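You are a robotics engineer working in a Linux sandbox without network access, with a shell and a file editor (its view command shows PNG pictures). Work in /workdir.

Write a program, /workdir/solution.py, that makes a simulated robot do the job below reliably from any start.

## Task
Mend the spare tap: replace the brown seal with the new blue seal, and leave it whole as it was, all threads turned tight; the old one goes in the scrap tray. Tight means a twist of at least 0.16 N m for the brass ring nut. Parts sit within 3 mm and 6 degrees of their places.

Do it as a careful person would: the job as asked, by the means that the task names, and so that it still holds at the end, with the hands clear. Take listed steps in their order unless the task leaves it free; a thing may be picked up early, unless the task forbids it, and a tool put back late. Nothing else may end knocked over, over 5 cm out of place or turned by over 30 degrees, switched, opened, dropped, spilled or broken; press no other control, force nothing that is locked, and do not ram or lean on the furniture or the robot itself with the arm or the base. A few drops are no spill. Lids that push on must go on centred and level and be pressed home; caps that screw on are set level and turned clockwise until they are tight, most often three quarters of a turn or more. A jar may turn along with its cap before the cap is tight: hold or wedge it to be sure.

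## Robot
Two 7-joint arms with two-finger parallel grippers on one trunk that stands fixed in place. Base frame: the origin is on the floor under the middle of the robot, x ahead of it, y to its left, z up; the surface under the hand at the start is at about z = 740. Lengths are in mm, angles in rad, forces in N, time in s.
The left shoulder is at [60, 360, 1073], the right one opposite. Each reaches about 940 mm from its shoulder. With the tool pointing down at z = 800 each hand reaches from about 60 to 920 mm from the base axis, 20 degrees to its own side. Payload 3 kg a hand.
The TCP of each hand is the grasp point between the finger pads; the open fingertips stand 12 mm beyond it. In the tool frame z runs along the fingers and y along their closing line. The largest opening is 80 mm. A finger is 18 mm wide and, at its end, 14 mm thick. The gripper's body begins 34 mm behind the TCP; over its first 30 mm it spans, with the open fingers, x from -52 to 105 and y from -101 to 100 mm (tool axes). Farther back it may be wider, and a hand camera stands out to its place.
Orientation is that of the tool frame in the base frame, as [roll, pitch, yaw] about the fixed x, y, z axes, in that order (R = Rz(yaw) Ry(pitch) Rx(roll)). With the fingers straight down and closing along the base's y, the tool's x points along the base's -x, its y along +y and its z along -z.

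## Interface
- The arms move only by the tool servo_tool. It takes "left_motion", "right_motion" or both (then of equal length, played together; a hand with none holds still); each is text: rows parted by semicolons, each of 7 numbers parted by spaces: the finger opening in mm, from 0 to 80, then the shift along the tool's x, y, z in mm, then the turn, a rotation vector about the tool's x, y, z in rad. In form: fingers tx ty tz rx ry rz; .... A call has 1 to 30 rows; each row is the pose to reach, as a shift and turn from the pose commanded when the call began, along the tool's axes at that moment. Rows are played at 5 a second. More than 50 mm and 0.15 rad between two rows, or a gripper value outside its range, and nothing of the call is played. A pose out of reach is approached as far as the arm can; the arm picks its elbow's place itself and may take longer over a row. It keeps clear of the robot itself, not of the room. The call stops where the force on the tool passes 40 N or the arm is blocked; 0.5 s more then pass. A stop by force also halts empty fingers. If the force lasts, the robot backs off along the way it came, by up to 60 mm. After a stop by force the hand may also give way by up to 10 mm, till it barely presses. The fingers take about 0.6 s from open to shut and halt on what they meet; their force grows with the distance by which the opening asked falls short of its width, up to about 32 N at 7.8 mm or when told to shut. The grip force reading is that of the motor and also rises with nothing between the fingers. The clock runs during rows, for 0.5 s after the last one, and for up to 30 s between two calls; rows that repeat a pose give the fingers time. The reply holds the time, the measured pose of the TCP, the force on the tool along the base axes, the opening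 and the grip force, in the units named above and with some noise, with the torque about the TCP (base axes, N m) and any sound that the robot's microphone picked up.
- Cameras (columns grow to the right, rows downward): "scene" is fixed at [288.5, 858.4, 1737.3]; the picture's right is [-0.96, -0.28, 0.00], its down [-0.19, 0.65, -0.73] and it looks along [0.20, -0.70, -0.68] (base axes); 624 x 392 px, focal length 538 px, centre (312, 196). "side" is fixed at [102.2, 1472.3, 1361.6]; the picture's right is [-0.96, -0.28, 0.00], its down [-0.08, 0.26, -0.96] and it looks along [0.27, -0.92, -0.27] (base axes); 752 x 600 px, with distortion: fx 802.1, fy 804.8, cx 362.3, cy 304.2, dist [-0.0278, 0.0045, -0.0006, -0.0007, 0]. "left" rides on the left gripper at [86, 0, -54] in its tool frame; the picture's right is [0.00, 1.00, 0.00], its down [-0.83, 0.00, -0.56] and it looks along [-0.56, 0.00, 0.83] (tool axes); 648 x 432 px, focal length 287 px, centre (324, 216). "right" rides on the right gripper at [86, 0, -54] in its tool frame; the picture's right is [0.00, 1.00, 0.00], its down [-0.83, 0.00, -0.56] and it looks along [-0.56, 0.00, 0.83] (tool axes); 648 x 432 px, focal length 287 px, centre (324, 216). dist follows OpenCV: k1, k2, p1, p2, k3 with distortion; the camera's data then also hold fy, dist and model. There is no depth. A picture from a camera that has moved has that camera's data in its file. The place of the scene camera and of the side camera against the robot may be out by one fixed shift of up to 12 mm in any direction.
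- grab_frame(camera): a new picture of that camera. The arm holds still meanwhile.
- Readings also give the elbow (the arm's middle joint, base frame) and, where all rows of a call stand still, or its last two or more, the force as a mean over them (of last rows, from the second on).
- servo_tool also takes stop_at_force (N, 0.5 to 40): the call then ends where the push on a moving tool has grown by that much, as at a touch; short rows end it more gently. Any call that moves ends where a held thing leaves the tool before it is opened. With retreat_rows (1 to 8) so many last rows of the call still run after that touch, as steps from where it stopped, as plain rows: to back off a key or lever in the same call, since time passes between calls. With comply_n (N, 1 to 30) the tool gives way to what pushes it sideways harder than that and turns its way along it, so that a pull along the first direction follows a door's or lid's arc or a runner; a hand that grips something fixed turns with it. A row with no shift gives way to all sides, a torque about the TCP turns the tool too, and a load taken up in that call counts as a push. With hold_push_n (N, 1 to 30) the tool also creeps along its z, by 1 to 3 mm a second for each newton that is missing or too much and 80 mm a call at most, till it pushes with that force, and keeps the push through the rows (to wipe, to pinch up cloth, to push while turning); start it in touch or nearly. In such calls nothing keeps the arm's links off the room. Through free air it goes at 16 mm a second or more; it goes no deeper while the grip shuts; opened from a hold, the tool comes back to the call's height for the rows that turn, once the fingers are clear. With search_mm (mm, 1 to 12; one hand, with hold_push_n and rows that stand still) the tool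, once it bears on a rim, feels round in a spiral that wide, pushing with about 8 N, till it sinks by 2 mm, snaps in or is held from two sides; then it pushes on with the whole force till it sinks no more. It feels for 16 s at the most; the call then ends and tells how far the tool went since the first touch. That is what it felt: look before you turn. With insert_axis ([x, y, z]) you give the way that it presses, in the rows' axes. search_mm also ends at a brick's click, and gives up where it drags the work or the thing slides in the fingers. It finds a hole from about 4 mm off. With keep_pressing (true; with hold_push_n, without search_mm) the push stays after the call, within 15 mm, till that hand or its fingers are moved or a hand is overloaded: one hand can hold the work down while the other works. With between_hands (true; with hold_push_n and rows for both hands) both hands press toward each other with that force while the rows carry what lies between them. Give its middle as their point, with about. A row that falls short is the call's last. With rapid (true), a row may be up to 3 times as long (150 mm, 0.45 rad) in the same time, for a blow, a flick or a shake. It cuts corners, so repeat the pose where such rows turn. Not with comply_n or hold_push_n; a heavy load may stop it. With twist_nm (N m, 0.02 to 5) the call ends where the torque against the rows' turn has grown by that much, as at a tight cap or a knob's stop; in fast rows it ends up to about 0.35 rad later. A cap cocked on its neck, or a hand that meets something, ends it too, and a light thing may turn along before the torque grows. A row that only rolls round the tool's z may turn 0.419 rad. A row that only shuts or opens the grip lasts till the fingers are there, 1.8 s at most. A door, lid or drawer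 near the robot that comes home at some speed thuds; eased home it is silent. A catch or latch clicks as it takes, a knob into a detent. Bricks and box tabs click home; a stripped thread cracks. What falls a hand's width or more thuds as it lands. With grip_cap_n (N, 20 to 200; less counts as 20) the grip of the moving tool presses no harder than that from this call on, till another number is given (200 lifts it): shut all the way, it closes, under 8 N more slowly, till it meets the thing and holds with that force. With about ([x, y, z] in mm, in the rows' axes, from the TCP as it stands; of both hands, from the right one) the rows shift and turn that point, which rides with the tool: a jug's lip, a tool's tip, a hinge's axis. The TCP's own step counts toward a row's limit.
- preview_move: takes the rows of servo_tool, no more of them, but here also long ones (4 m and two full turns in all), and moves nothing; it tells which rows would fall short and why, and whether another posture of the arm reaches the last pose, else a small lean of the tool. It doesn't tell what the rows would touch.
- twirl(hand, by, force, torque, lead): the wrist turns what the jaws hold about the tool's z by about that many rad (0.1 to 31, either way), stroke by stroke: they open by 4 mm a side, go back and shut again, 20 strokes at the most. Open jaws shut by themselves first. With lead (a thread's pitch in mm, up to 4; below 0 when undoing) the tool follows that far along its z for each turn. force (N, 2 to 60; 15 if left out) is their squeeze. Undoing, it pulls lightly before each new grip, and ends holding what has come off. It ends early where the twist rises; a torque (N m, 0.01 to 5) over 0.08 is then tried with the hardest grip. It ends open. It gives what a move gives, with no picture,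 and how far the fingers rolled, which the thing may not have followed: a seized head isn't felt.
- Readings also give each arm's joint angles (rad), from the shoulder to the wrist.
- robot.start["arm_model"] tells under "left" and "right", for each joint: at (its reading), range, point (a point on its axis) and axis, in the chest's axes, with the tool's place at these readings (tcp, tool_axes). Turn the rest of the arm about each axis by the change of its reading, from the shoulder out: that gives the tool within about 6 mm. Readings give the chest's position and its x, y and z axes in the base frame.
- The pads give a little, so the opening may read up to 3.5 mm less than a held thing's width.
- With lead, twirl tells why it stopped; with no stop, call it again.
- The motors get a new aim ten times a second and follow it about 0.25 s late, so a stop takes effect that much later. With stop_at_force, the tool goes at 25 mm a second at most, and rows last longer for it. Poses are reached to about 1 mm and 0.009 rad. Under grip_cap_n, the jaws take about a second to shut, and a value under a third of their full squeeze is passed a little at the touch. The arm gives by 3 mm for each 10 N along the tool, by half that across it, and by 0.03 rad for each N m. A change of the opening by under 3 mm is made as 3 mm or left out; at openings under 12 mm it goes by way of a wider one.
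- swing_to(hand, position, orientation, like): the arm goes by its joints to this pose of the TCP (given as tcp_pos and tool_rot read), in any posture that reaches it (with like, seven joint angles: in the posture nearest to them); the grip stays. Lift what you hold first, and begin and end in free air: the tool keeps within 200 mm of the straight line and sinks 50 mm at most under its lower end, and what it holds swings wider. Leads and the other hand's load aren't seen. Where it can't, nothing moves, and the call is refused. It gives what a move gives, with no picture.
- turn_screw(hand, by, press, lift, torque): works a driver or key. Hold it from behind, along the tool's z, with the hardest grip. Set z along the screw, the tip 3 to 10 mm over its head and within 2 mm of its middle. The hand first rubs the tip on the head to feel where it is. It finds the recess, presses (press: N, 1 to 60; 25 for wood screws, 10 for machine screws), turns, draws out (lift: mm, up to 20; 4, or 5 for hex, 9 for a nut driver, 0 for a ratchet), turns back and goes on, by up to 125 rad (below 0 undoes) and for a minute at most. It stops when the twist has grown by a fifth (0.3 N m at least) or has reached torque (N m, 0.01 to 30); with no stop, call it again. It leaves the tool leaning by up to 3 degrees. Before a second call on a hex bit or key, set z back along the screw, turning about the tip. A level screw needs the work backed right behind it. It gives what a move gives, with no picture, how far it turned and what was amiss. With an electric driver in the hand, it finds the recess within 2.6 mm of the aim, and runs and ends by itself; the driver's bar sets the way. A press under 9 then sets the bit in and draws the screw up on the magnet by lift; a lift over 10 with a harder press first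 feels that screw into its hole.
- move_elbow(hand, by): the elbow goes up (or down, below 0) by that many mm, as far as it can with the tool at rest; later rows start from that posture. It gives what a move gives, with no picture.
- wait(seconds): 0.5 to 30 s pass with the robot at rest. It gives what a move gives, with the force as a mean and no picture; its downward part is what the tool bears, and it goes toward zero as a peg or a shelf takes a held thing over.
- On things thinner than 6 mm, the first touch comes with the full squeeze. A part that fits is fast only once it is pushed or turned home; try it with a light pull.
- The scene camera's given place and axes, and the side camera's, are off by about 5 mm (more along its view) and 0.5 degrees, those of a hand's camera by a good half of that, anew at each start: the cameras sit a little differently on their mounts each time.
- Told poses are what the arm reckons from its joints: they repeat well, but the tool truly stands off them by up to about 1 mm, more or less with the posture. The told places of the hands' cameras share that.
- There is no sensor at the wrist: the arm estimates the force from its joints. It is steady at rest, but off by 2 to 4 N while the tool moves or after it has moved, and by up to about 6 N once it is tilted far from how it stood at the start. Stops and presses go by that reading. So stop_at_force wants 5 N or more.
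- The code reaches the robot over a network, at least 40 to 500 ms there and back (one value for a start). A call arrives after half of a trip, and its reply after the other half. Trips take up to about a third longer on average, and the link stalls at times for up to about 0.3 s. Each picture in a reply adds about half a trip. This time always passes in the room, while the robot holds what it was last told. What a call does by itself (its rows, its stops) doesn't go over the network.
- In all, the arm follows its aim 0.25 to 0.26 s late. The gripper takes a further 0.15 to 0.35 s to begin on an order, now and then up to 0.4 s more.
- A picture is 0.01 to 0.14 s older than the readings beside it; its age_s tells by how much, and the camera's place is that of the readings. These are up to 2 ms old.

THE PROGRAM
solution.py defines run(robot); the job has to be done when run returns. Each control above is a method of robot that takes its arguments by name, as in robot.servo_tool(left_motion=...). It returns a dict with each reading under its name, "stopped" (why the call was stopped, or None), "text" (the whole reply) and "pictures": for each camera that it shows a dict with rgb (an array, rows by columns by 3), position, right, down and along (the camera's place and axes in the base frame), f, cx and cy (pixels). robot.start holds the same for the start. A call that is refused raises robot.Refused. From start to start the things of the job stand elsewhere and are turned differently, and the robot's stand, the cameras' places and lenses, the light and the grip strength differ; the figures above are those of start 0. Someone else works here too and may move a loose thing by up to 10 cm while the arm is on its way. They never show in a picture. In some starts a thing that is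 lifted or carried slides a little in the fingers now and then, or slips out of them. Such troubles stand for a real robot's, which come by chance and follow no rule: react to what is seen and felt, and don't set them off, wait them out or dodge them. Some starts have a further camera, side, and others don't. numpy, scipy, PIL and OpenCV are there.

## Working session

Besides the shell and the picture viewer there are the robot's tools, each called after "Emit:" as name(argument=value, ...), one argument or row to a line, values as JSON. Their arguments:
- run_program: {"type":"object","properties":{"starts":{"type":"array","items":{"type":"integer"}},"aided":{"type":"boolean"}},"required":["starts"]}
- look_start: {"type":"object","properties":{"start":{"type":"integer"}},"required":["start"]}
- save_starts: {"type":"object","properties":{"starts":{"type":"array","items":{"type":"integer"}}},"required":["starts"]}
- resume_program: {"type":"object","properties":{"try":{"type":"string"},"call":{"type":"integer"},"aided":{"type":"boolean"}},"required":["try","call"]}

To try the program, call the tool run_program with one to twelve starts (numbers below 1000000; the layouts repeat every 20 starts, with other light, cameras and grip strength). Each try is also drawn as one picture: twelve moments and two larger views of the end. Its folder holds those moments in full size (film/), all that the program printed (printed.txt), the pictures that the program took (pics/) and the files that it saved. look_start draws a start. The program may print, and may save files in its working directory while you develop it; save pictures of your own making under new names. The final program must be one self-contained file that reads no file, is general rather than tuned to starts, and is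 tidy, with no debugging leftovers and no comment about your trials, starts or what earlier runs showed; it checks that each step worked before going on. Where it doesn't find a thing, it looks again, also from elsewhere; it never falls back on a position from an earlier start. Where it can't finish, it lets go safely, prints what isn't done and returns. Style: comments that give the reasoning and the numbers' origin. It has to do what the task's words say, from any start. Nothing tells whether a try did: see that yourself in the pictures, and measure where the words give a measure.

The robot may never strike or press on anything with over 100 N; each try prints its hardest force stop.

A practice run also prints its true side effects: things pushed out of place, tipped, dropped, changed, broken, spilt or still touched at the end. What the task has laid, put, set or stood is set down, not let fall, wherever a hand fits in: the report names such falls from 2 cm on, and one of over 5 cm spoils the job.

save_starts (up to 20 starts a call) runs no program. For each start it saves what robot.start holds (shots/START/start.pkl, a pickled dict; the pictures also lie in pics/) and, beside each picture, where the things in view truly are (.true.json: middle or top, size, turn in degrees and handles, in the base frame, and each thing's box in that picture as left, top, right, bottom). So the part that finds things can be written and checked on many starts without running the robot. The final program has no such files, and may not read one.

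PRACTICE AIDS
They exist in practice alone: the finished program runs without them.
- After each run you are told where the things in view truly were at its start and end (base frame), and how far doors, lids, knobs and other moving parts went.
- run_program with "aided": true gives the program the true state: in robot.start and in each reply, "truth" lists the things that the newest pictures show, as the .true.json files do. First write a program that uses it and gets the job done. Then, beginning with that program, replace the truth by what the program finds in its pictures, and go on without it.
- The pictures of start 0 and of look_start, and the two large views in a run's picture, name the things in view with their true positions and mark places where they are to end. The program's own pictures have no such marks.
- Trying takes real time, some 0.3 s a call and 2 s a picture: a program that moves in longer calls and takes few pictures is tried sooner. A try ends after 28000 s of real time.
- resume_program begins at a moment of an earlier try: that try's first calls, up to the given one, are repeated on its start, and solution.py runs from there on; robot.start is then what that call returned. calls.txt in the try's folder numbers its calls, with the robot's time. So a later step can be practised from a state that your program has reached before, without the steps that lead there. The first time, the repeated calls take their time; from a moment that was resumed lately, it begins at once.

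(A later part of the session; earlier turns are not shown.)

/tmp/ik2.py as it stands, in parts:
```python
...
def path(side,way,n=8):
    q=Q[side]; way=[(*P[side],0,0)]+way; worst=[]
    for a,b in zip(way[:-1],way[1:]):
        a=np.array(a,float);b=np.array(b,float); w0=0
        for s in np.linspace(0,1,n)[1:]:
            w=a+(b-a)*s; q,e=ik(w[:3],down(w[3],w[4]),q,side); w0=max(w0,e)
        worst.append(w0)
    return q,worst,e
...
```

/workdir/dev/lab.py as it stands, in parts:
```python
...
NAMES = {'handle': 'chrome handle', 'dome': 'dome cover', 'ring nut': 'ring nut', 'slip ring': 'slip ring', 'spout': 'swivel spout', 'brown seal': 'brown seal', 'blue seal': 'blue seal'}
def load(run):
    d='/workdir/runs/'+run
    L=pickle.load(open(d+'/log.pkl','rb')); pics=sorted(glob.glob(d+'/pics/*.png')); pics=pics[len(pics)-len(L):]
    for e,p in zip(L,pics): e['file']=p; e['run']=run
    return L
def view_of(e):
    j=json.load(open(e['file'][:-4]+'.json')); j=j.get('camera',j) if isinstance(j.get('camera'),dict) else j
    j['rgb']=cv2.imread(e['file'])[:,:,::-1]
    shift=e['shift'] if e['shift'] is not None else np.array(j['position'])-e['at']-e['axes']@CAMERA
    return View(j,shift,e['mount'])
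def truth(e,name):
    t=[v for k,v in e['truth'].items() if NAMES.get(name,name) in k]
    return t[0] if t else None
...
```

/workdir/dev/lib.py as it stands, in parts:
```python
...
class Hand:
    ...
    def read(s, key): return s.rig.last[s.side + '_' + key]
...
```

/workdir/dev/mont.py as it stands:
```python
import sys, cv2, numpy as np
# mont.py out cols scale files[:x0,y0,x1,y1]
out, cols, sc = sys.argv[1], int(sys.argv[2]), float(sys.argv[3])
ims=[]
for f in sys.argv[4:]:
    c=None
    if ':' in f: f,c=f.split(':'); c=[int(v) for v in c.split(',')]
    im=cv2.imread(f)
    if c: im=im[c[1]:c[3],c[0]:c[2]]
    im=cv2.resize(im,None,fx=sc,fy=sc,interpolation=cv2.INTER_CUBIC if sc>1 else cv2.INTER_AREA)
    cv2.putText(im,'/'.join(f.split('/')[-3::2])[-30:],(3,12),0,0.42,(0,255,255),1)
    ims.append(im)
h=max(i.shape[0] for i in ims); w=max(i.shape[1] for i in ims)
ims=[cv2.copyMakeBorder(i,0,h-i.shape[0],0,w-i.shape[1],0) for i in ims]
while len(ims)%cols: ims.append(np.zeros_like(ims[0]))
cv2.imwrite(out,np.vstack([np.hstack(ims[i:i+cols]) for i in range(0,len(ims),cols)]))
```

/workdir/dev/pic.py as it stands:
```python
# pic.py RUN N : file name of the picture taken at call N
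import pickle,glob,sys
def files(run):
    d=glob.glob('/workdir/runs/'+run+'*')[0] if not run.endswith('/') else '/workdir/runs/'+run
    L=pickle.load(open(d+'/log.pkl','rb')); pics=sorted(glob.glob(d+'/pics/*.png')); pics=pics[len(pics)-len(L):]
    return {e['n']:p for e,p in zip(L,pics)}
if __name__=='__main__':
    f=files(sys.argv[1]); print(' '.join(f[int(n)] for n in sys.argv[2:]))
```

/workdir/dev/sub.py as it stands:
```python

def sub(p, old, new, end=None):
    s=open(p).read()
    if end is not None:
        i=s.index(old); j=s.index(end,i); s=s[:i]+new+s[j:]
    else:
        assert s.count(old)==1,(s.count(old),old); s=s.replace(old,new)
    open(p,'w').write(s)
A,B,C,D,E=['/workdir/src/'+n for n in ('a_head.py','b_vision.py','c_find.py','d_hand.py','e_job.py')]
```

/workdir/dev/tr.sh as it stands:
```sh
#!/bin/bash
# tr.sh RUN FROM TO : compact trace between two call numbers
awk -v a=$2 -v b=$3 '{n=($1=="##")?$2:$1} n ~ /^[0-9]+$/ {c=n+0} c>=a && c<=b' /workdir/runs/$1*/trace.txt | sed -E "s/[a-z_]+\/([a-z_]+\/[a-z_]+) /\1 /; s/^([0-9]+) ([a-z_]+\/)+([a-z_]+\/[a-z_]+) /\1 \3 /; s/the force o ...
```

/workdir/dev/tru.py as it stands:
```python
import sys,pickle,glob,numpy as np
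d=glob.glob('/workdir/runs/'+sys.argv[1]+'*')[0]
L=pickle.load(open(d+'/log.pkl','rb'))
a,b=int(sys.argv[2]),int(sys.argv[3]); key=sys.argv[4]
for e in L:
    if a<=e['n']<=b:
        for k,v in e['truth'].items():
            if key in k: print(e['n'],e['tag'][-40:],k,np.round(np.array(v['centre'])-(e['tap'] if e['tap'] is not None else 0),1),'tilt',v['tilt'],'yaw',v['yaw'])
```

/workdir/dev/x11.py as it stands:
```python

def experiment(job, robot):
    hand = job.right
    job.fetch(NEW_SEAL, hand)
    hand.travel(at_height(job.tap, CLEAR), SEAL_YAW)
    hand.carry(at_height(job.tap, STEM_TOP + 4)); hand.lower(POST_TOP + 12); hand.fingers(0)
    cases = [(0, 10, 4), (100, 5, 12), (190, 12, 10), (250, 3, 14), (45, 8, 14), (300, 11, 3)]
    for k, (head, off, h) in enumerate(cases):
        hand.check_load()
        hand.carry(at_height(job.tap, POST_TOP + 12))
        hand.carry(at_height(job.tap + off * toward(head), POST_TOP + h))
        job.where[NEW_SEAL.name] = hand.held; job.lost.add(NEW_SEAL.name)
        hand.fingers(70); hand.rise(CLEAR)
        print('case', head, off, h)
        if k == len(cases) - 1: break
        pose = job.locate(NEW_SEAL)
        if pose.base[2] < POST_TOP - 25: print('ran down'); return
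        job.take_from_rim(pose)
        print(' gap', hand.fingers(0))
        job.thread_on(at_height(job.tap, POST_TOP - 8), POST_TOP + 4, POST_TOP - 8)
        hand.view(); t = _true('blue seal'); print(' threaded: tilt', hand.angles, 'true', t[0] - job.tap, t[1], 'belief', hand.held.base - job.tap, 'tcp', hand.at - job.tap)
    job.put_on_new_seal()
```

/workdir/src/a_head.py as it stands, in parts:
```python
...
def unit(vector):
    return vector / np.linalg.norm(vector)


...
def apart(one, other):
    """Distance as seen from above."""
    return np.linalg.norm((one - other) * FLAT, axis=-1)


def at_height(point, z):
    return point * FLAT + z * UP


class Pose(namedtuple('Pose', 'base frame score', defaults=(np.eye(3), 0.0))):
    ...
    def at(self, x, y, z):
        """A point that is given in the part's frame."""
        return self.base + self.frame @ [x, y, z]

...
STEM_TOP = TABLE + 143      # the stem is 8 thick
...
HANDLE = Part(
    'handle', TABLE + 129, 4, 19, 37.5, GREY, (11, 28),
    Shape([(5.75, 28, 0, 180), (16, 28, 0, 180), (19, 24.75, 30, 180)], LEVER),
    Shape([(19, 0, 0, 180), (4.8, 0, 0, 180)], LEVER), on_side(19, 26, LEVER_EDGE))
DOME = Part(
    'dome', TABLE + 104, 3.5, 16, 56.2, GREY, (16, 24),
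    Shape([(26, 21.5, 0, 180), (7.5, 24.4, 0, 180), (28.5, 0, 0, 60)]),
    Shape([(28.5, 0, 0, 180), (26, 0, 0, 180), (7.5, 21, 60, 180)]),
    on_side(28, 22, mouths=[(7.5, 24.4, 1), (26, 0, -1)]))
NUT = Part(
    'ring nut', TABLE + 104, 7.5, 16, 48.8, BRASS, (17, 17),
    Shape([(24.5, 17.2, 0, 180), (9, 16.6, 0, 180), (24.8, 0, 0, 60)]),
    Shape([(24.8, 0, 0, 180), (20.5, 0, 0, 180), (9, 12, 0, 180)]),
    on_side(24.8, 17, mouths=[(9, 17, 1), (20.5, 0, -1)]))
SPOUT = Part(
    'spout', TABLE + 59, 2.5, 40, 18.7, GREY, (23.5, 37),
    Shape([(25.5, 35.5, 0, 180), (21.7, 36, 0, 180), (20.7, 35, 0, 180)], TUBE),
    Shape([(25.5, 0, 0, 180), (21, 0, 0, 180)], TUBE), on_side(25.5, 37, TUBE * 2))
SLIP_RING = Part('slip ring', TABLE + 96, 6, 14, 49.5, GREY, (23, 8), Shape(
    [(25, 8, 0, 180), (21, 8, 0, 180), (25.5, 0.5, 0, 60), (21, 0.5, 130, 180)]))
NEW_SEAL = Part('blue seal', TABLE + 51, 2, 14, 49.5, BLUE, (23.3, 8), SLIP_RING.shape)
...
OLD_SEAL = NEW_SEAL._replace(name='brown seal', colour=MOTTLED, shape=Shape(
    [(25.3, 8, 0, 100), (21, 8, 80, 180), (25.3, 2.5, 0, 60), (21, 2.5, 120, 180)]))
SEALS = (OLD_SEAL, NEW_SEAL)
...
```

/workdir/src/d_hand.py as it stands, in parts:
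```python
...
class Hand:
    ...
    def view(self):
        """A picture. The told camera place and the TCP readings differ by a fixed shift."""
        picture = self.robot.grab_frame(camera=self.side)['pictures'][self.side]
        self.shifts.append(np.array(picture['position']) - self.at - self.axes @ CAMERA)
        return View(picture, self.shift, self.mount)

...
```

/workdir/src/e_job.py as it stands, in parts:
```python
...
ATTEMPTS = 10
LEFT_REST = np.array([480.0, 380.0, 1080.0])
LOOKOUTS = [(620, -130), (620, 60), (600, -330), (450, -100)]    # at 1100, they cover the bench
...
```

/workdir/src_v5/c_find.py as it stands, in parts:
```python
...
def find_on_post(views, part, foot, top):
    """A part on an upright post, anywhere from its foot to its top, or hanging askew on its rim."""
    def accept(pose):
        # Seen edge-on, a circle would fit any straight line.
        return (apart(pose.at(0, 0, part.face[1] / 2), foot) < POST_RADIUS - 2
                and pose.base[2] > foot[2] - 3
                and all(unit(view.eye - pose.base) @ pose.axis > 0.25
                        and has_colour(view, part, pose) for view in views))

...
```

```bash
cd /workdir && dev/tr.sh 082_start47 196 223 180; python dev/tru.py 082_start47 205 223 'blue seal'; python dev/mont.py /tmp/m.png 2 1.0 $(python dev/pic.py 082_start47 215 217)
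```

```text
196 look_round/view PIC right
 @196 blue seal at [8. -1. 849.] err [0.1 -0.1 -0.5] lean 37/35 head 3/97 score 0.68
197 hover/rise r t453 [-1. -6.6 944.9] [77.2 -0.1 3.3] F [0.2 0.8 -0.3] gap 70.3 E298,-330,1295 
198 hover/travel r t456 [9.8 -0.7 944.7] [174. -0.1 0.1] F [-0.6 1.2 0.2] gap 70.3 E319,-370,1271 
199 take_from_rim/travel r t458 [9.7 -0.4 878.5] [173.8 -0.1 0. ] F [0. 0.3 0.9] gap 70.3 E337,-368,1245 
200 grasp/feel r t460 [9.9 -0.4 858.6] [173.8 -0.1 0. ] F [-0.9 1.5 0. ] gap 70.3 E343,-367,1235 {f8} 
201 grasp/fingers r t462 [10. -0.8 858.7] [173.8 -0.1 0. ] F [-1.1 1.4 -0.3] gap 49.9 E343,-367,1235 
202 experiment/take_from_rim r t464 [10. -1.2 864.6] [173.7 -0.1 0. ] F [-0.5 1.1 -0.2] gap 49.9 E341,-366,1239 
203 take_from_rim/travel r t469 [-10.2 -2.1 864.3] [12.9 0.2 -0.1] F [-0.2 -0.2 -0.6] gap 49.9 E304,-301,1281 
204 take_from_rim/travel r t473 [-0.2 10.5 864. ] [-89.8 0.1 0.1] F [-1. 0.5 1. ] gap 49.9 E293,-253,1274 
205 experiment/fingers r t474 [-0.6 10. 864. ] [-90.4 0.1 0.1] F [-0.9 0.4 1.2] gap 49.9 E293,-253,1274 
 gap 49.9
206 check_load/view PIC right
 load blue seal moved [0.5 -0. 1.4] axis [-34.5 0.1] head 98.6 score 0.61 base z 856.0 ERR [3. 0.5 1. ] true tilt 36 yaw -166.0
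207 carry/travel r t477 [-0.1 -2. 873.5] [-90. -0.4 37.3] F [0.1 0.4 1.2] gap 49.9 E310,-340,1281 
208 lower/feel r t480 [-0. -2.6 848.8] [-90. -0.4 37.2] F [0.3 -0.2 1.8] gap 49.9 E321,-344,1268 {f6} 
209 experiment/view PIC right
 threaded: tilt [-90. -0.1 37.1] true [-0.1 1.1 841. ] 2 belief [-0.1 -0.1 840.6] tcp [-0. -2.6 848.8]
210 check_load/view PIC right
 load blue seal moved [0. 0. 0.] axis [0.1 0.3] head 97.2 score 0.62 base z 840.6 ERR [1.2 0. -0.4] true tilt 2 yaw -163.0
211 carry/travel r t482 [0.2 -2.6 874.5] [-90.1 -0.3 37.2] F [0.2 0.9 1. ] gap 49.9 E311,-344,1281 
212 carry/travel r t484 [-0.2 2.4 874.9] [-90.2 -0.2 37.2] F [0.3 0. 1.9] gap 49.9 E311,-341,1280 
213 experiment/fingers r t485 [-0.4 2.5 874.9] [-90.1 -0.3 37.2] F [0.3 0.2 2. ] gap 70.1 E311,-341,1280 
214 experiment/rise r t487 [-1.4 2.3 945.1] [-90.2 -0.3 37.2] F [0.8 -0.4 0.4] gap 70.1 E281,-342,1311 
case 100 5 12
215 look_round/travel r t491 [-5. 3.3 944.4] [-32.7 -0. 3.5] F [1. -0.9 0.4] gap 78.0 E285,-301,1302 
216 look_round/view PIC right
217 look_round/travel r t496 [-1.7 -7. 944.1] [77.4 0.2 3.1] F [0.8 0.2 0.1] gap 78.0 E298,-334,1293 
218 look_round/view PIC right
219 swing/rise r t508 [-1.6 -6.8 1004.7] [77.2 0.3 3.1] F [1.1 0.3 -0.2] gap 78.0 E281,-332,1310 
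220 overview/swing r t511 [-135.7 60. 1083.3] [-0.1 -0. 26.2] F [0.8 -1. -0.2] gap 78.0 E244,-299,1335 {'position': [548.9340757687535, -40.145832699673164, 1083.6775286466266], 'o
221 swing/travel r t512 [-135.9 59.9 1084.1] [-0. 0.1 25.8] F [1. -1. 0.3] gap 78.0 E243,-299,1336 
222 overview/view PIC right
223 look_down/travel r t516 [-214.9 273.8 1006.6] [45.9 -0. 22.6] F [-1.2 0.6 -1.1] gap 78.0 E269,-167,1235 
Traceback (most recent call last):
 File "solution.py", line 1815, in run
 else: _resume(spy)
 ~~~~~~~^^^^^
 File "solution.py", line 1822, in _resume
 if 'experiment' in globals(): return experiment(job, spy)
 ~~~~~~~~~~^^^^^^^^^^
 File "solution.py", line 1841, in experiment
 pose = job.locate(NEW_SEAL)
 File "solution.py", line 1796, in _lo
 was = part.name in job.lost; p = _loc(job, part)
 ~~~~^^^^^^^^^^^
 File "solution.py", line 1070, in locate
 pose = best([pose, self.look_on_bench(part)], GLIMPSED)
 ~~~~~~~~~~~~~~~~~~^^^^^^
 File "solution.py", line 1113, in look_on_bench
 view = hand.look_down(place, hand.azimuth(place) + 80 * (self.setbacks % 2))
 File "solution.py", line 858, in look_down
 self.travel(at_height(self.within(place, REACH - 80), TABLE + 250), yaw, 0, 22)
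 ~~~~~~~~~~~^^^^^^^^^^^^^^^^^^^^^^^^^^^^^^^^^^^^^^^^^^^^^^^^^^^^^^^^^^^^^^^^^^^^
 File "solution.py", line 794, in travel
 raise Trouble(f'the {self.side} hand cannot reach its goal')
<run_path>.Trouble: the right hand cannot reach its goal
t=516 calls=223
206 experiment/thread_on/_cl/check_load/view blue seal [ -1.1  10.1 859. ] tilt 36 yaw -166.0
209 experiment/view blue seal [-1.00e-01  1.10e+00  8.45e+02] tilt 2 yaw -163.0
210 experiment/_cl/check_load/view blue seal [-1.00e-01  1.10e+00  8.45e+02] tilt 2 yaw -163.0
216 ocate/look_on_posts/best/look_round/view blue seal [  0.9   9.1 852. ] tilt 44 yaw -170.0
218 ocate/look_on_posts/best/look_round/view blue seal [  0.9   9.1 852. ] tilt 44 yaw -170.0
222 te/look_on_bench/sightings/overview/view blue seal [  0.9   9.1 852. ] tilt 44 yaw -170.0Traceback (most recent call last):
  File "/workdir/dev/pic.py", line 8, in <module>
    f=files(sys.argv[1]); print(' '.join(f[int(n)] for n in sys.argv[2:]))
                                ~~~~~~~~^^^^^^^^^^^^^^^^^^^^^^^^^^^^^^^^^
  File "/workdir/dev/pic.py", line 8, in <genexpr>
    f=files(sys.argv[1]); print(' '.join(f[int(n)] for n in sys.argv[2:]))
                                         ~^^^^^^^^
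KeyError: 215
Traceback (most recent call last):
  File "/workdir/dev/mont.py", line 13, in <module>
    h=max(i.shape[0] for i in ims); w=max(i.shape[1] for i in ims)
ValueError: max() iterable argument is empty
```

```bash
cd /workdir && python dev/mont.py /tmp/m.png 2 1.0 $(python dev/pic.py 082_start47 216 218 222 206); cat dev/lab.py; cat dev/h1.py dev/h2.py
```

```text
# helpers for offline work on logged runs
import sys, glob, pickle, json, time
import numpy as np, cv2
sys.path.insert(0,'/workdir/dev')
exec(''.join(open(f).read() for f in sorted(glob.glob('/workdir/src/*.py'))))
np.set_printoptions(precision=1, suppress=True, linewidth=200)
NAMES = {'handle': 'chrome handle', 'dome': 'dome cover', 'ring nut': 'ring nut', 'slip ring': 'slip ring', 'spout': 'swivel spout', 'brown seal': 'brown seal', 'blue seal': 'blue seal'}
def load(run):
    d='/workdir/runs/'+run
    L=pickle.load(open(d+'/log.pkl','rb')); pics=sorted(glob.glob(d+'/pics/*.png')); pics=pics[len(pics)-len(L):]
    for e,p in zip(L,pics): e['file']=p; e['run']=run
    return L
def view_of(e):
    j=json.load(open(e['file'][:-4]+'.json')); j=j.get('camera',j) if isinstance(j.get('camera'),dict) else j
    j['rgb']=cv2.imread(e['file'])[:,:,::-1]
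    shift=e['shift'] if e['shift'] is not None else np.array(j['position'])-e['at']-e['axes']@CAMERA
    return View(j,shift,e['mount'])
def truth(e,name):
    t=[v for k,v in e['truth'].items() if NAMES.get(name,name) in k]
    return t[0] if t else None
def draw(v,shape,p,size=150,sc=2,text=''):
    P,T,_=outline(shape,p,v.eye); px=v.project(p.base+P); c=np.clip(px.mean(0),-50,[700,480]).astype(int)
    im=cv2.resize(np.pad(v.rgb[:,:,::-1],((300,300),(300,300),(0,0)))[c[1]+300-size//2:c[1]+300+size//2,c[0]+300-size//2:c[0]+300+size//2].astype(np.uint8),None,fx=sc,fy=sc,interpolation=cv2.INTER_CUBIC)
    for q in px: cv2.circle(im,tuple(np.round((q-c+size//2+0.5)*sc-0.5).astype(int).tolist()),1,(0,255,0),-1)
    cv2.putText(im,text,(3,12),0,0.42,(0,255,255),1)
    return im
def crop(v,point,size=150,sc=2,text=''):
    c=np.clip(v.project(point),-50,[700,480]).astype(int)
    im=cv2.resize(np.pad(v.rgb[:,:,::-1],((300,300),(300,300),(0,0)))[c[1]+300-size//2:c[1]+300+size//2,c[0]+300-size//2:c[0]+300+size//2].astype(np.uint8),None,fx=sc,fy=sc,interpolation=cv2.INTER_CUBIC)
    cv2.putText(im,text,(3,12),0,0.42,(0,255,255),1)
    return im
def sheet(ims,n=5,f='/tmp/m.png'):
    ims=list(ims)
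    while len(ims)%n: ims.append(ims[0]*0)
    cv2.imwrite(f,np.vstack([np.hstack(ims[i:i+n]) for i in range(0,len(ims),n)]))
def ortho(views,centre,half=(420,760),sc=0.8):
    xs=np.arange(half[0],-half[0],-1/sc); ys=np.arange(half[1],-half[1],-1/sc)
    P=np.stack([*np.meshgrid(xs+centre[0],ys+centre[1],indexing='ij'),np.full((len(xs),len(ys)),TABLE)],-1)
    out=np.zeros(P.shape,np.float32); best=np.full(P.shape[:2],1e9)
    for v in views:
        px=v.project(P); ok=v.shows(P)&(px[...,1]<290); d=np.linalg.norm(P-v.eye,axis=-1)
        m=ok&(d<best); out[m]=sample(v.rgb,px)[m]; best[m]=d[m]
    im=out[:,:,::-1].astype(np.uint8).copy()
    for y in range(-700,701,100):
        u=int((half[1]-y)*sc); cv2.line(im,(u,0),(u,8),(0,255,255)); cv2.putText(im,str(y),(u-12,20),0,0.35,(0,255,255),1)
    for x in range(-400,401,100):
        u=int((half[0]-x)*sc); cv2.line(im,(0,u),(8,u),(0,255,255)); cv2.putText(im,str(x),(10,u+4),0,0.35,(0,255,255),1)
    return im
exec(open('/workdir/dev/lab.py').read())
import os,re
cases=[]
for d in sorted(glob.glob('/workdir/runs/0[56]*')):
    run=os.path.basename(d)
    if not os.path.exists(d+'/log.pkl') or not os.path.exists(d+'/trace.txt'): continue
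    L=load(run); tr=open(d+'/trace.txt').read().split('\n')
    es=[e for e in L if 'look_on_posts' in e['tag']]
    for a,b in zip(es[::2],es[1::2]):
        step=[l for l in tr if l.startswith('##') and int(l.split()[1])<a['n']][-1]
        name=[n for n in NAMES if n in step][0]
        t=truth(a,name) or truth(b,name)
        cases.append((run,a,b,name,t))
        print(run,a['n'],name,t and (np.round(np.array(t['centre'])-a['tap']),t['tilt'],t['yaw']))
pickle.dump(cases,open('/tmp/posts.pkl','wb'))
exec(open('/workdir/dev/lab.py').read())
P={p.name:p for p in (HANDLE,DOME,NUT,SLIP_RING,SPOUT,OLD_SEAL,NEW_SEAL)}
cases=pickle.load(open('/tmp/posts.pkl','rb'))
want=[('062_start0',201),('062_start0',213),('062_start1',131),('062_start1',145),('062_start1',248),('062_start1',260),('065_start3',521),('065_start3',541),('065_start3',577),('065_start5',174),('065_start5',202),('065_start5',240),('065_start5',261),('065_start2',144),('065_start3',44),('065_start5',401),('062_start0',305),('065_start4',135),('062_start1',274)]
ims=[]
for run,a,b,name,t in cases:
    if (run,a['n']) not in want: continue
    views=[view_of(a),view_of(b)]; part=P[name]; t0=time.time()
    foot,top=at_height(a['tap'],part.seat),STEM_TOP
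    if (run,a['n']) in [('062_start0',305),('065_start4',135)]:
        st=pickle.load(open('/workdir/runs/'+run+'/states.pkl','rb')); peg=np.array(list(st.values())[-1][1]['peg'][0]); foot,top=at_height(peg,PEG_PLATE),PEG_TOP
    p=find_on_post(views,part,foot,top)
    c=p and p.at(*{'handle': [37.2, 0, 18.3], 'spout': [78, 0, 41.5]}.get(part.name, [0, 0, part.face[1] / 2]))
    print(run,a['n'],name,np.round(np.array(t['centre'])-a['tap']),t['tilt'],'->',p and ('err %s lean %.0f score %.2f'%(c-t['centre'],p.lean,p.score)),'%.0fs'%(time.time()-t0))
    for v in views: ims.append(draw(v,part.shape,p,120,1.75,'%s %d'%(run,a['n'])) if p else crop(v,at_height(foot,top-30),120,1.75,'none %s %d'%(run,a['n'])))
sheet(ims,8)
```

View /tmp/m.png

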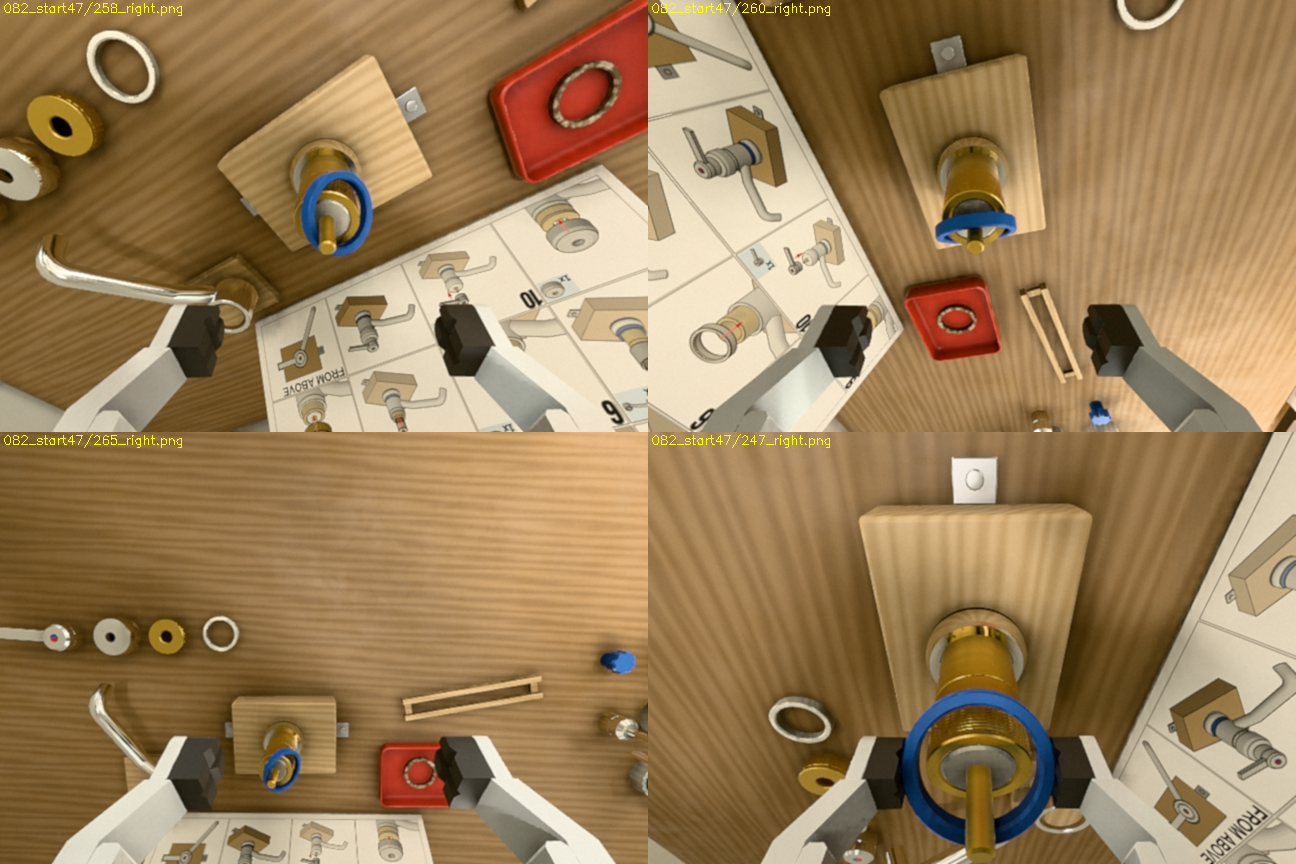

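```bash
cd /workdir && cat > dev/h8.py <<'E'
exec(open('/workdir/dev/lab.py').read())
import os,re
from multiprocessing import Pool
P={p.name:p for p in (HANDLE,DOME,NUT,SLIP_RING,SPOUT,OLD_SEAL,NEW_SEAL)}
cases=[]
for d in sorted(glob.glob('/workdir/runs/*')):
    run=os.path.basename(d)
    if int(run[:3])<int(sys.argv[1]) or not os.path.exists(d+'/log.pkl') or not os.path.exists(d+'/trace.txt'): continue
    try: L=load(run)
    except Exception: continue
    tr=open(d+'/trace.txt').read().split('\n')
    es=[e for e in L if 'look_on_posts' in e['tag']]
    for a,b in zip(es[::2],es[1::2]):
        step=[l for l in tr if l.startswith('##') and int(l.split()[1])<a['n']]
        name=[n for n in NAMES if n in step[-1]][0] if step else 'blue seal'
        if len(sys.argv)>2 and sys.argv[2] not in name: continue
        if apart(a['at'],a['tap'])>60: continue
        cases.append((run,a,b,name,truth(a,name) or truth(b,name)))
def one(c):
    run,a,b,name,t=c
    views=[view_of(a),view_of(b)]; part=P[name]
    p=find_on_post(views,part,at_height(a['tap'],part.seat),STEM_TOP)
    on=t and apart(np.array(t['centre']),a['tap'])<(25 if not part.shape.rods else 95) and t['centre'][2]>785
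    cc=p and p.at(*{'handle': [37.2, 0, 18.3], 'spout': [78, 0, 41.5]}.get(part.name, [0, 0, part.face[1] / 2]))
    bad=(bool(on)!=bool(p)) or (on and np.linalg.norm(cc-t['centre'])>3)
    return '%s %s %d %s %s -> %s'%('BAD' if bad else '   ',run,a['n'],name,(np.round(np.array(t['centre'])-a['tap']).tolist(),t['tilt']) if on else 'off',p and ('err %s lean %.0f score %.2f'%(cc-t['centre'] if t else '',p.lean,p.score)))
cv2.setNumThreads(1)
with Pool(os.cpu_count()) as pool: print('\n'.join(pool.map(one,cases)))
E
nproc; export OMP_NUM_THREADS=1 OPENBLAS_NUM_THREADS=1; time python dev/h8.py 62
```

```text
2
    062_start0 201 blue seal ([0.0, 1.0, 853.0], 21) -> err [-0.2  0.2 -0.2] lean 22 score 0.73
    062_start0 213 blue seal ([0.0, 2.0, 853.0], 23) -> err [ 0.6  0.1 -0.8] lean 26 score 0.74
    062_start1 131 slip ring ([8.0, 3.0, 853.0], 37) -> err [0.  1.  0.2] lean 39 score 0.61
    062_start1 145 slip ring ([6.0, 8.0, 853.0], 38) -> err [-0.3  0.2  1.4] lean 37 score 0.65
    062_start1 248 blue seal ([-11.0, 3.0, 854.0], 32) -> err [ 0.6  0.3 -1.1] lean 33 score 0.78
    062_start1 260 blue seal ([-13.0, 3.0, 855.0], 24) -> err [ 0.6 -0.3 -0.2] lean 25 score 0.76
    062_start1 274 blue seal off -> None
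    062_start1 300 blue seal off -> None
    062_start1 326 blue seal off -> None
    062_start1 353 blue seal off -> None
    062_start1 379 blue seal off -> None
    062_start2 74 handle off -> None
    062_start3 37 handle off -> None
    062_start3 48 handle off -> None
    062_start3 59 handle off -> None
    062_start3 71 handle off -> None
    062_start3 82 handle off -> None
    062_start3 93 handle off -> None
    062_start3 105 handle off -> None
    065_start2 144 dome off -> None
    065_start2 166 dome off -> None
    065_start2 189 dome off -> None
    065_start2 211 dome off -> None
    065_start2 232 dome off -> None
    065_start2 254 dome off -> None
    065_start2 276 dome off -> None
    065_start3 44 handle off -> None
    065_start3 521 spout ([-67.0, 43.0, 838.0], 3) -> err [ 1.2 -0.4  1.1] lean 2 score 0.51
    065_start3 541 spout ([-67.0, 43.0, 838.0], 3) -> err [ 0.4  0.7 -0.3] lean 3 score 0.52
    065_start3 577 spout ([-67.0, 43.0, 838.0], 3) -> err [0.9 0.4 0.7] lean 2 score 0.52
BAD 065_start3 590 spout ([-67.0, 43.0, 838.0], 3) -> err [ 0.6 -0.6  3.2] lean 2 score 0.48
BAD 065_start3 608 spout ([-67.0, 43.0, 838.0], 3) -> err [ 23.4 -71.  121.5] lean 48 score 0.51
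BAD 065_start3 631 spout ([-67.0, 43.0, 838.0], 3) -> None
BAD 065_start3 644 spout ([-67.0, 43.0, 838.0], 3) -> err [ 0.1 -1.9  5.8] lean 4 score 0.50
    065_start5 174 ring nut ([-0.0, 0.0, 857.0], 0) -> err [ 0.3 -0.1 -0.1] lean 3 score 0.64
    065_start5 202 ring nut off -> None
    065_start5 240 slip ring ([-0.0, 0.0, 840.0], 2) -> err [-0.1  0.4  0.5] lean 3 score 0.66
    065_start5 261 slip ring ([-0.0, 0.0, 840.0], 2) -> err [-0.1  0.1  1. ] lean 4 score 0.66
    065_start5 401 spout off -> None
    066_start32 165 brown seal ([-2.0, -8.0, 853.0], 44) -> err [ 1.8  1.2 -1.9] lean 29 score 0.59
    066_start32 170 brown seal ([-2.0, -8.0, 853.0], 44) -> err [ 2.   1.2 -1.6] lean 29 score 0.56
BAD 066_start35 186 brown seal ([7.0, -7.0, 852.0], 38) -> err [ 1.4  6.6 -2.7] lean 26 score 0.53
    066_start35 191 brown seal ([7.0, -7.0, 852.0], 38) -> err [-0.2  1.  -1.9] lean 19 score 0.53
    066_start35 481 blue seal ([6.0, -5.0, 852.0], 45) -> err [-0.6 -0.   0.3] lean 45 score 0.73
    080_start47 191 blue seal ([-2.0, 1.0, 852.0], 22) -> err [ 0.5 -0.3 -0.6] lean 25 score 0.78
BAD 080_start51 157 brown seal ([-1.0, 0.0, 795.0], 0) -> err [0.6 0.2 3.7] lean 1 score 0.49
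    080_start51 209 blue seal ([13.0, 2.0, 855.0], 20) -> err [0.  0.2 0.3] lean 21 score 0.76
    080_start51 222 blue seal off -> None
    080_start51 234 blue seal off -> None
    080_start51 282 blue seal ([1.0, 1.0, 853.0], 161) -> err [-0.3 -0.8  0.4] lean 20 score 0.73
    080_start54 194 blue seal ([3.0, 11.0, 853.0], 37) -> err [-0.3 -0.1  0.5] lean 36 score 0.74
BAD 080_start55 157 brown seal ([0.0, -0.0, 851.0], 12) -> err [ 0.8  0.8 -4.1] lean 19 score 0.51
    080_start55 162 brown seal ([0.0, -0.0, 851.0], 12) -> err [ 0.2  0.8 -1.1] lean 18 score 0.50
    080_start55 185 brown seal ([-7.0, 5.0, 853.0], 40) -> err [ 0.7 -0.3 -2.2] lean 29 score 0.48
    080_start55 190 brown seal ([-7.0, 5.0, 853.0], 40) -> err [ 0.9 -0.4 -2. ] lean 29 score 0.48
    082_start47 194 blue seal ([10.0, -1.0, 853.0], 35) -> err [ 0.  -0.1 -0.4] lean 37 score 0.68
BAD 082_start47 216 blue seal ([1.0, 9.0, 852.0], 44) -> err [ 1.1 -3.9 -2.8] lean 32 score 0.51
real	4m2.167s
user	6m36.914s
sys	0m46.006s
```

```bash
cd /workdir && cat > /tmp/ed.py <<'E'
exec(open('dev/sub.py').read())
sub(C, "unit(view.eye - pose.base) @ pose.axis > 0.25", "unit(view.eye - pose.base) @ pose.axis > (0.1 if part in SEALS else 0.25)")
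sub(E, "LEFT_REST = np.array([480.0, 380.0, 1080.0])", "LEFT_REST = np.array([430.0, 520.0, 1080.0])")
E
python /tmp/ed.py; export OMP_NUM_THREADS=1 OPENBLAS_NUM_THREADS=1; time python dev/h8.py 62 seal
```

```text
    062_start0 201 blue seal ([0.0, 1.0, 853.0], 21) -> err [-0.2  0.2 -0.2] lean 22 score 0.73
    062_start0 213 blue seal ([0.0, 2.0, 853.0], 23) -> err [ 0.6  0.1 -0.8] lean 26 score 0.74
    062_start1 248 blue seal ([-11.0, 3.0, 854.0], 32) -> err [ 0.6  0.3 -1.1] lean 33 score 0.78
    062_start1 260 blue seal ([-13.0, 3.0, 855.0], 24) -> err [ 0.6 -0.3 -0.2] lean 25 score 0.76
    062_start1 274 blue seal off -> None
    062_start1 300 blue seal off -> None
    062_start1 326 blue seal off -> None
    062_start1 353 blue seal off -> None
    062_start1 379 blue seal off -> None
    066_start32 165 brown seal ([-2.0, -8.0, 853.0], 44) -> err [ 1.8  1.2 -1.9] lean 29 score 0.59
    066_start32 170 brown seal ([-2.0, -8.0, 853.0], 44) -> err [ 2.   1.2 -1.6] lean 29 score 0.56
BAD 066_start35 186 brown seal ([7.0, -7.0, 852.0], 38) -> err [ 1.4  6.6 -2.7] lean 26 score 0.53
    066_start35 191 brown seal ([7.0, -7.0, 852.0], 38) -> err [-0.2  1.  -1.9] lean 19 score 0.53
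    066_start35 481 blue seal ([6.0, -5.0, 852.0], 45) -> err [-0.6 -0.   0.3] lean 45 score 0.73
    080_start47 191 blue seal ([-2.0, 1.0, 852.0], 22) -> err [ 0.5 -0.3 -0.6] lean 25 score 0.78
BAD 080_start51 157 brown seal ([-1.0, 0.0, 795.0], 0) -> err [0.6 0.2 3.7] lean 1 score 0.49
    080_start51 209 blue seal ([13.0, 2.0, 855.0], 20) -> err [0.  0.2 0.3] lean 21 score 0.76
    080_start51 222 blue seal off -> None
    080_start51 234 blue seal off -> None
    080_start51 282 blue seal ([1.0, 1.0, 853.0], 161) -> err [-0.3 -0.8  0.4] lean 20 score 0.73
    080_start54 194 blue seal ([3.0, 11.0, 853.0], 37) -> err [-0.3 -0.1  0.5] lean 36 score 0.74
BAD 080_start55 157 brown seal ([0.0, -0.0, 851.0], 12) -> err [ 0.8  0.8 -4.1] lean 19 score 0.51
    080_start55 162 brown seal ([0.0, -0.0, 851.0], 12) -> err [ 0.2  0.8 -1.1] lean 18 score 0.50
    080_start55 185 brown seal ([-7.0, 5.0, 853.0], 40) -> err [ 0.7 -0.3 -2.2] lean 29 score 0.48
    080_start55 190 brown seal ([-7.0, 5.0, 853.0], 40) -> err [ 0.9 -0.4 -2. ] lean 29 score 0.48
    082_start47 194 blue seal ([10.0, -1.0, 853.0], 35) -> err [ 0.  -0.1 -0.4] lean 37 score 0.68
    082_start47 216 blue seal ([1.0, 9.0, 852.0], 44) -> err [ 0.  -0.8  0.7] lean 44 score 0.70
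real	1m35.944s
user	2m34.074s
sys	0m21.068s
```

```bash
cd /workdir && python dev/mk.py 080_start47 "put on the blue seal" dev/x11.py
```

```text
call 163 put on the blue seal
```

Emit:
resume_program(
  try="080_start47",
  call=163,
  aided=true,
)

```text
start 47: the program ran to its end; ended at 772 s after 170 calls; force stops 0; side effects: none; picture: runs/083_start47/film.png
truly, at the start (base frame, mm): foot gasket middle [685.0, -100.0, 777.0], turned -90.0 degrees; foot flange middle [685.0, -100.0, 785.0], turned -90.0 degrees; blue seal middle [634.0, 113.0, 756.0], turned -83.0 degrees; swivel spout middle [621.0, -55.0, 839.0], turned 145.0 degrees; slip ring middle [685.0, -100.0, 840.0], turned -90.0 degrees; dome cover middle [685.0, -100.0, 856.0], turned -90.0 degrees; chrome handle middle [685.0, -137.0, 887.0], turned -90.0 degrees; brown seal middle [685.0, -100.0, 795.0], turned -90.0 degrees; scrap top [755.0, 110.0, 744.0], turned -90.0 degrees; ring rest middle [625.0, 182.0, 746.0], turned -83.0 degrees; swan neck spout middle [675.0, 379.0, 810.0], turned -90.0 degrees; blue knob middle [575.0, 390.0, 753.0], turned -90.0 degrees; clear housing middle [565.0, 480.0, 804.0], turned -90.0 degrees
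truly, at the end (base frame, mm): foot gasket middle [685.0, -100.0, 777.0], turned -90.0 degrees; foot flange middle [685.0, -100.0, 785.0], turned -90.0 degrees; blue seal middle [685.0, -100.0, 795.0], turned 115.0 degrees; swivel spout middle [691.0, -307.0, 791.0], turned -160.0 degrees; slip ring middle [533.0, -195.0, 744.0], turned -138.0 degrees; valve cartridge middle [685.0, -100.0, 853.0], turned -90.0 degrees; brass ring nut middle [536.0, -270.0, 748.0], turned -105.0 degrees; dome cover middle [535.0, -345.0, 752.0], turned -146.0 degrees; chrome handle middle [532.0, -460.0, 758.0], turned -97.0 degrees; brown seal middle [754.0, 110.0, 748.0], turned -87.0 degrees; scrap top [755.0, 110.0, 744.0], turned -90.0 degrees; leaflet middle [925.0, -95.0, 873.0], turned -91.0 degrees; scrap tray middle [755.0, 110.0, 751.0], turned -90.0 degrees; clear housing middle [565.0, 480.0, 804.0], turned -90.0 degrees; ring rest middle [623.0, 183.0, 746.0], turned -84.0 degrees; clear housing middle [665.0, 480.0, 804.0], turned -90.0 degrees
  @174 blue seal at [-51. 213. 752.] err [-0.3 -0.3  0. ] lean 0/0 head -0/-83 score 0.79
case 0 10 4
  @196 blue seal at [  8.  -0. 851.] err [-0.9 -0.5  1.2] lean 35/34 head -0/98 score 0.73
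 gap 49.7
 threaded: tilt [-89.8  -0.1  34.8] true [ -0.1   1.1 841. ] 1 belief [  0.1   0.1 841. ] tcp [  0.2  -3.5 850.1]
case 100 5 12
  @218 blue seal at [ -2.   8. 850.] err [-0.3 -0.4  0. ] lean 34/34 head 145/-171 score 0.71
 gap 49.7
 threaded: tilt [-89.9  -0.1  34.3] true [ -0.1  -0.9 840. ] 1 belief [  0.4  -0.9 841.1] tcp [  0.4  -3.3 848.8]
case 190 12 10
  @240 blue seal at [ -8.  -0. 850.] err [-0.1 -0.5  0.2] lean 38/38 head 180/159 score 0.75
 gap 49.4
 threaded: tilt [-90.    0.1  38.1] true [ -0.1   0.1 841. ] 0 belief [  0.2   0.3 841.6] tcp [  0.2  -3.3 850.5]
case 250 3 14
  @261 blue seal at [ -1.  -7. 850.] err [ 0.2 -0.3  1.3] lean 42/41 head -147/79 score 0.76
 gap 49.4
 threaded: tilt [-90.2   0.2  41.9] true [ -0.1  -0.9 814. ] 4 belief [  0.3  -0.2 814.8] tcp [  0.3  -4.2 823.1]
case 45 8 14
  @286 blue seal at [  4.   4. 850.] err [-0.1 -0.1  0.4] lean 35/35 head 44/-74 score 0.69
 gap 49.4
 threaded: tilt [-90.2   0.7  34.9] true [ -0.1  -0.9 816. ] 0 belief [ -0.1  -1.1 817.3] tcp [ -0.2  -3.5 824.8]
case 300 11 3
  @312 blue seal at [  4.  -7. 850.] err [-0.4 -0.1 -0. ] lean 35/36 head -100/-31 score 0.75
t=771 calls=333
```

```bash
cd /workdir && python dev/mk.py 080_start45 "put on the ring nut"
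```

```text
call 243 put on the ring nut
```

Emit:
resume_program(
  try="080_start45",
  call=243,
  aided=true,
)

```text
start 45: the program ran to its end; ended at 720 s after 62 calls; force stops 0; side effects: none; picture: runs/084_start45/film.png
truly, at the start (base frame, mm): foot gasket middle [685.0, -100.0, 777.0], turned -90.0 degrees; foot flange middle [685.0, -100.0, 785.0], turned -90.0 degrees; blue seal middle [579.0, -65.0, 756.0], turned -66.0 degrees; swivel spout middle [621.0, -55.0, 839.0], turned 145.0 degrees; slip ring middle [685.0, -100.0, 840.0], turned -90.0 degrees; dome cover middle [685.0, -100.0, 856.0], turned -90.0 degrees; chrome handle middle [685.0, -137.0, 887.0], turned -90.0 degrees; brown seal middle [685.0, -100.0, 795.0], turned -90.0 degrees; scrap top [755.0, 110.0, 744.0], turned -90.0 degrees; swan neck spout middle [675.0, 379.0, 810.0], turned -90.0 degrees; blue knob middle [575.0, 390.0, 753.0], turned -90.0 degrees; clear housing middle [565.0, 480.0, 804.0], turned -90.0 degrees; ring rest middle [550.0, -1.0, 746.0], turned -66.0 degrees; scrap tray middle [755.0, 110.0, 751.0], turned -90.0 degrees; clear housing middle [665.0, 480.0, 804.0], turned -90.0 degrees; clear housing middle [765.0, 480.0, 804.0], turned -90.0 degrees
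truly, at the end (base frame, mm): foot gasket middle [685.0, -100.0, 777.0], turned -90.0 degrees; foot flange middle [685.0, -100.0, 785.0], turned -90.0 degrees; blue seal middle [685.0, -100.0, 795.0], turned 173.0 degrees; swivel spout middle [621.0, -56.0, 839.0], turned 145.0 degrees; slip ring middle [685.0, -100.0, 840.0], turned -148.0 degrees; dome cover middle [685.0, -100.0, 856.0], turned -90.0 degrees; chrome handle middle [685.0, -138.0, 887.0], turned -90.0 degrees; brown seal middle [755.0, 113.0, 748.0], turned -86.0 degrees; scrap top [755.0, 110.0, 744.0], turned -90.0 degrees; leaflet middle [924.0, -33.0, 873.0], turned -89.0 degrees; ring rest middle [549.0, 0.0, 746.0], turned -66.0 degrees; clear housing middle [565.0, 480.0, 804.0], turned -90.0 degrees; scrap tray middle [755.0, 110.0, 751.0], turned -90.0 degrees; clear housing middle [665.0, 480.0, 804.0], turned -90.0 degrees; blue knob middle [575.0, 390.0, 753.0], turned -90.0 degrees; swan neck spout middle [675.0, 379.0, 810.0], turned -90.0 degrees
t=720 calls=305
```

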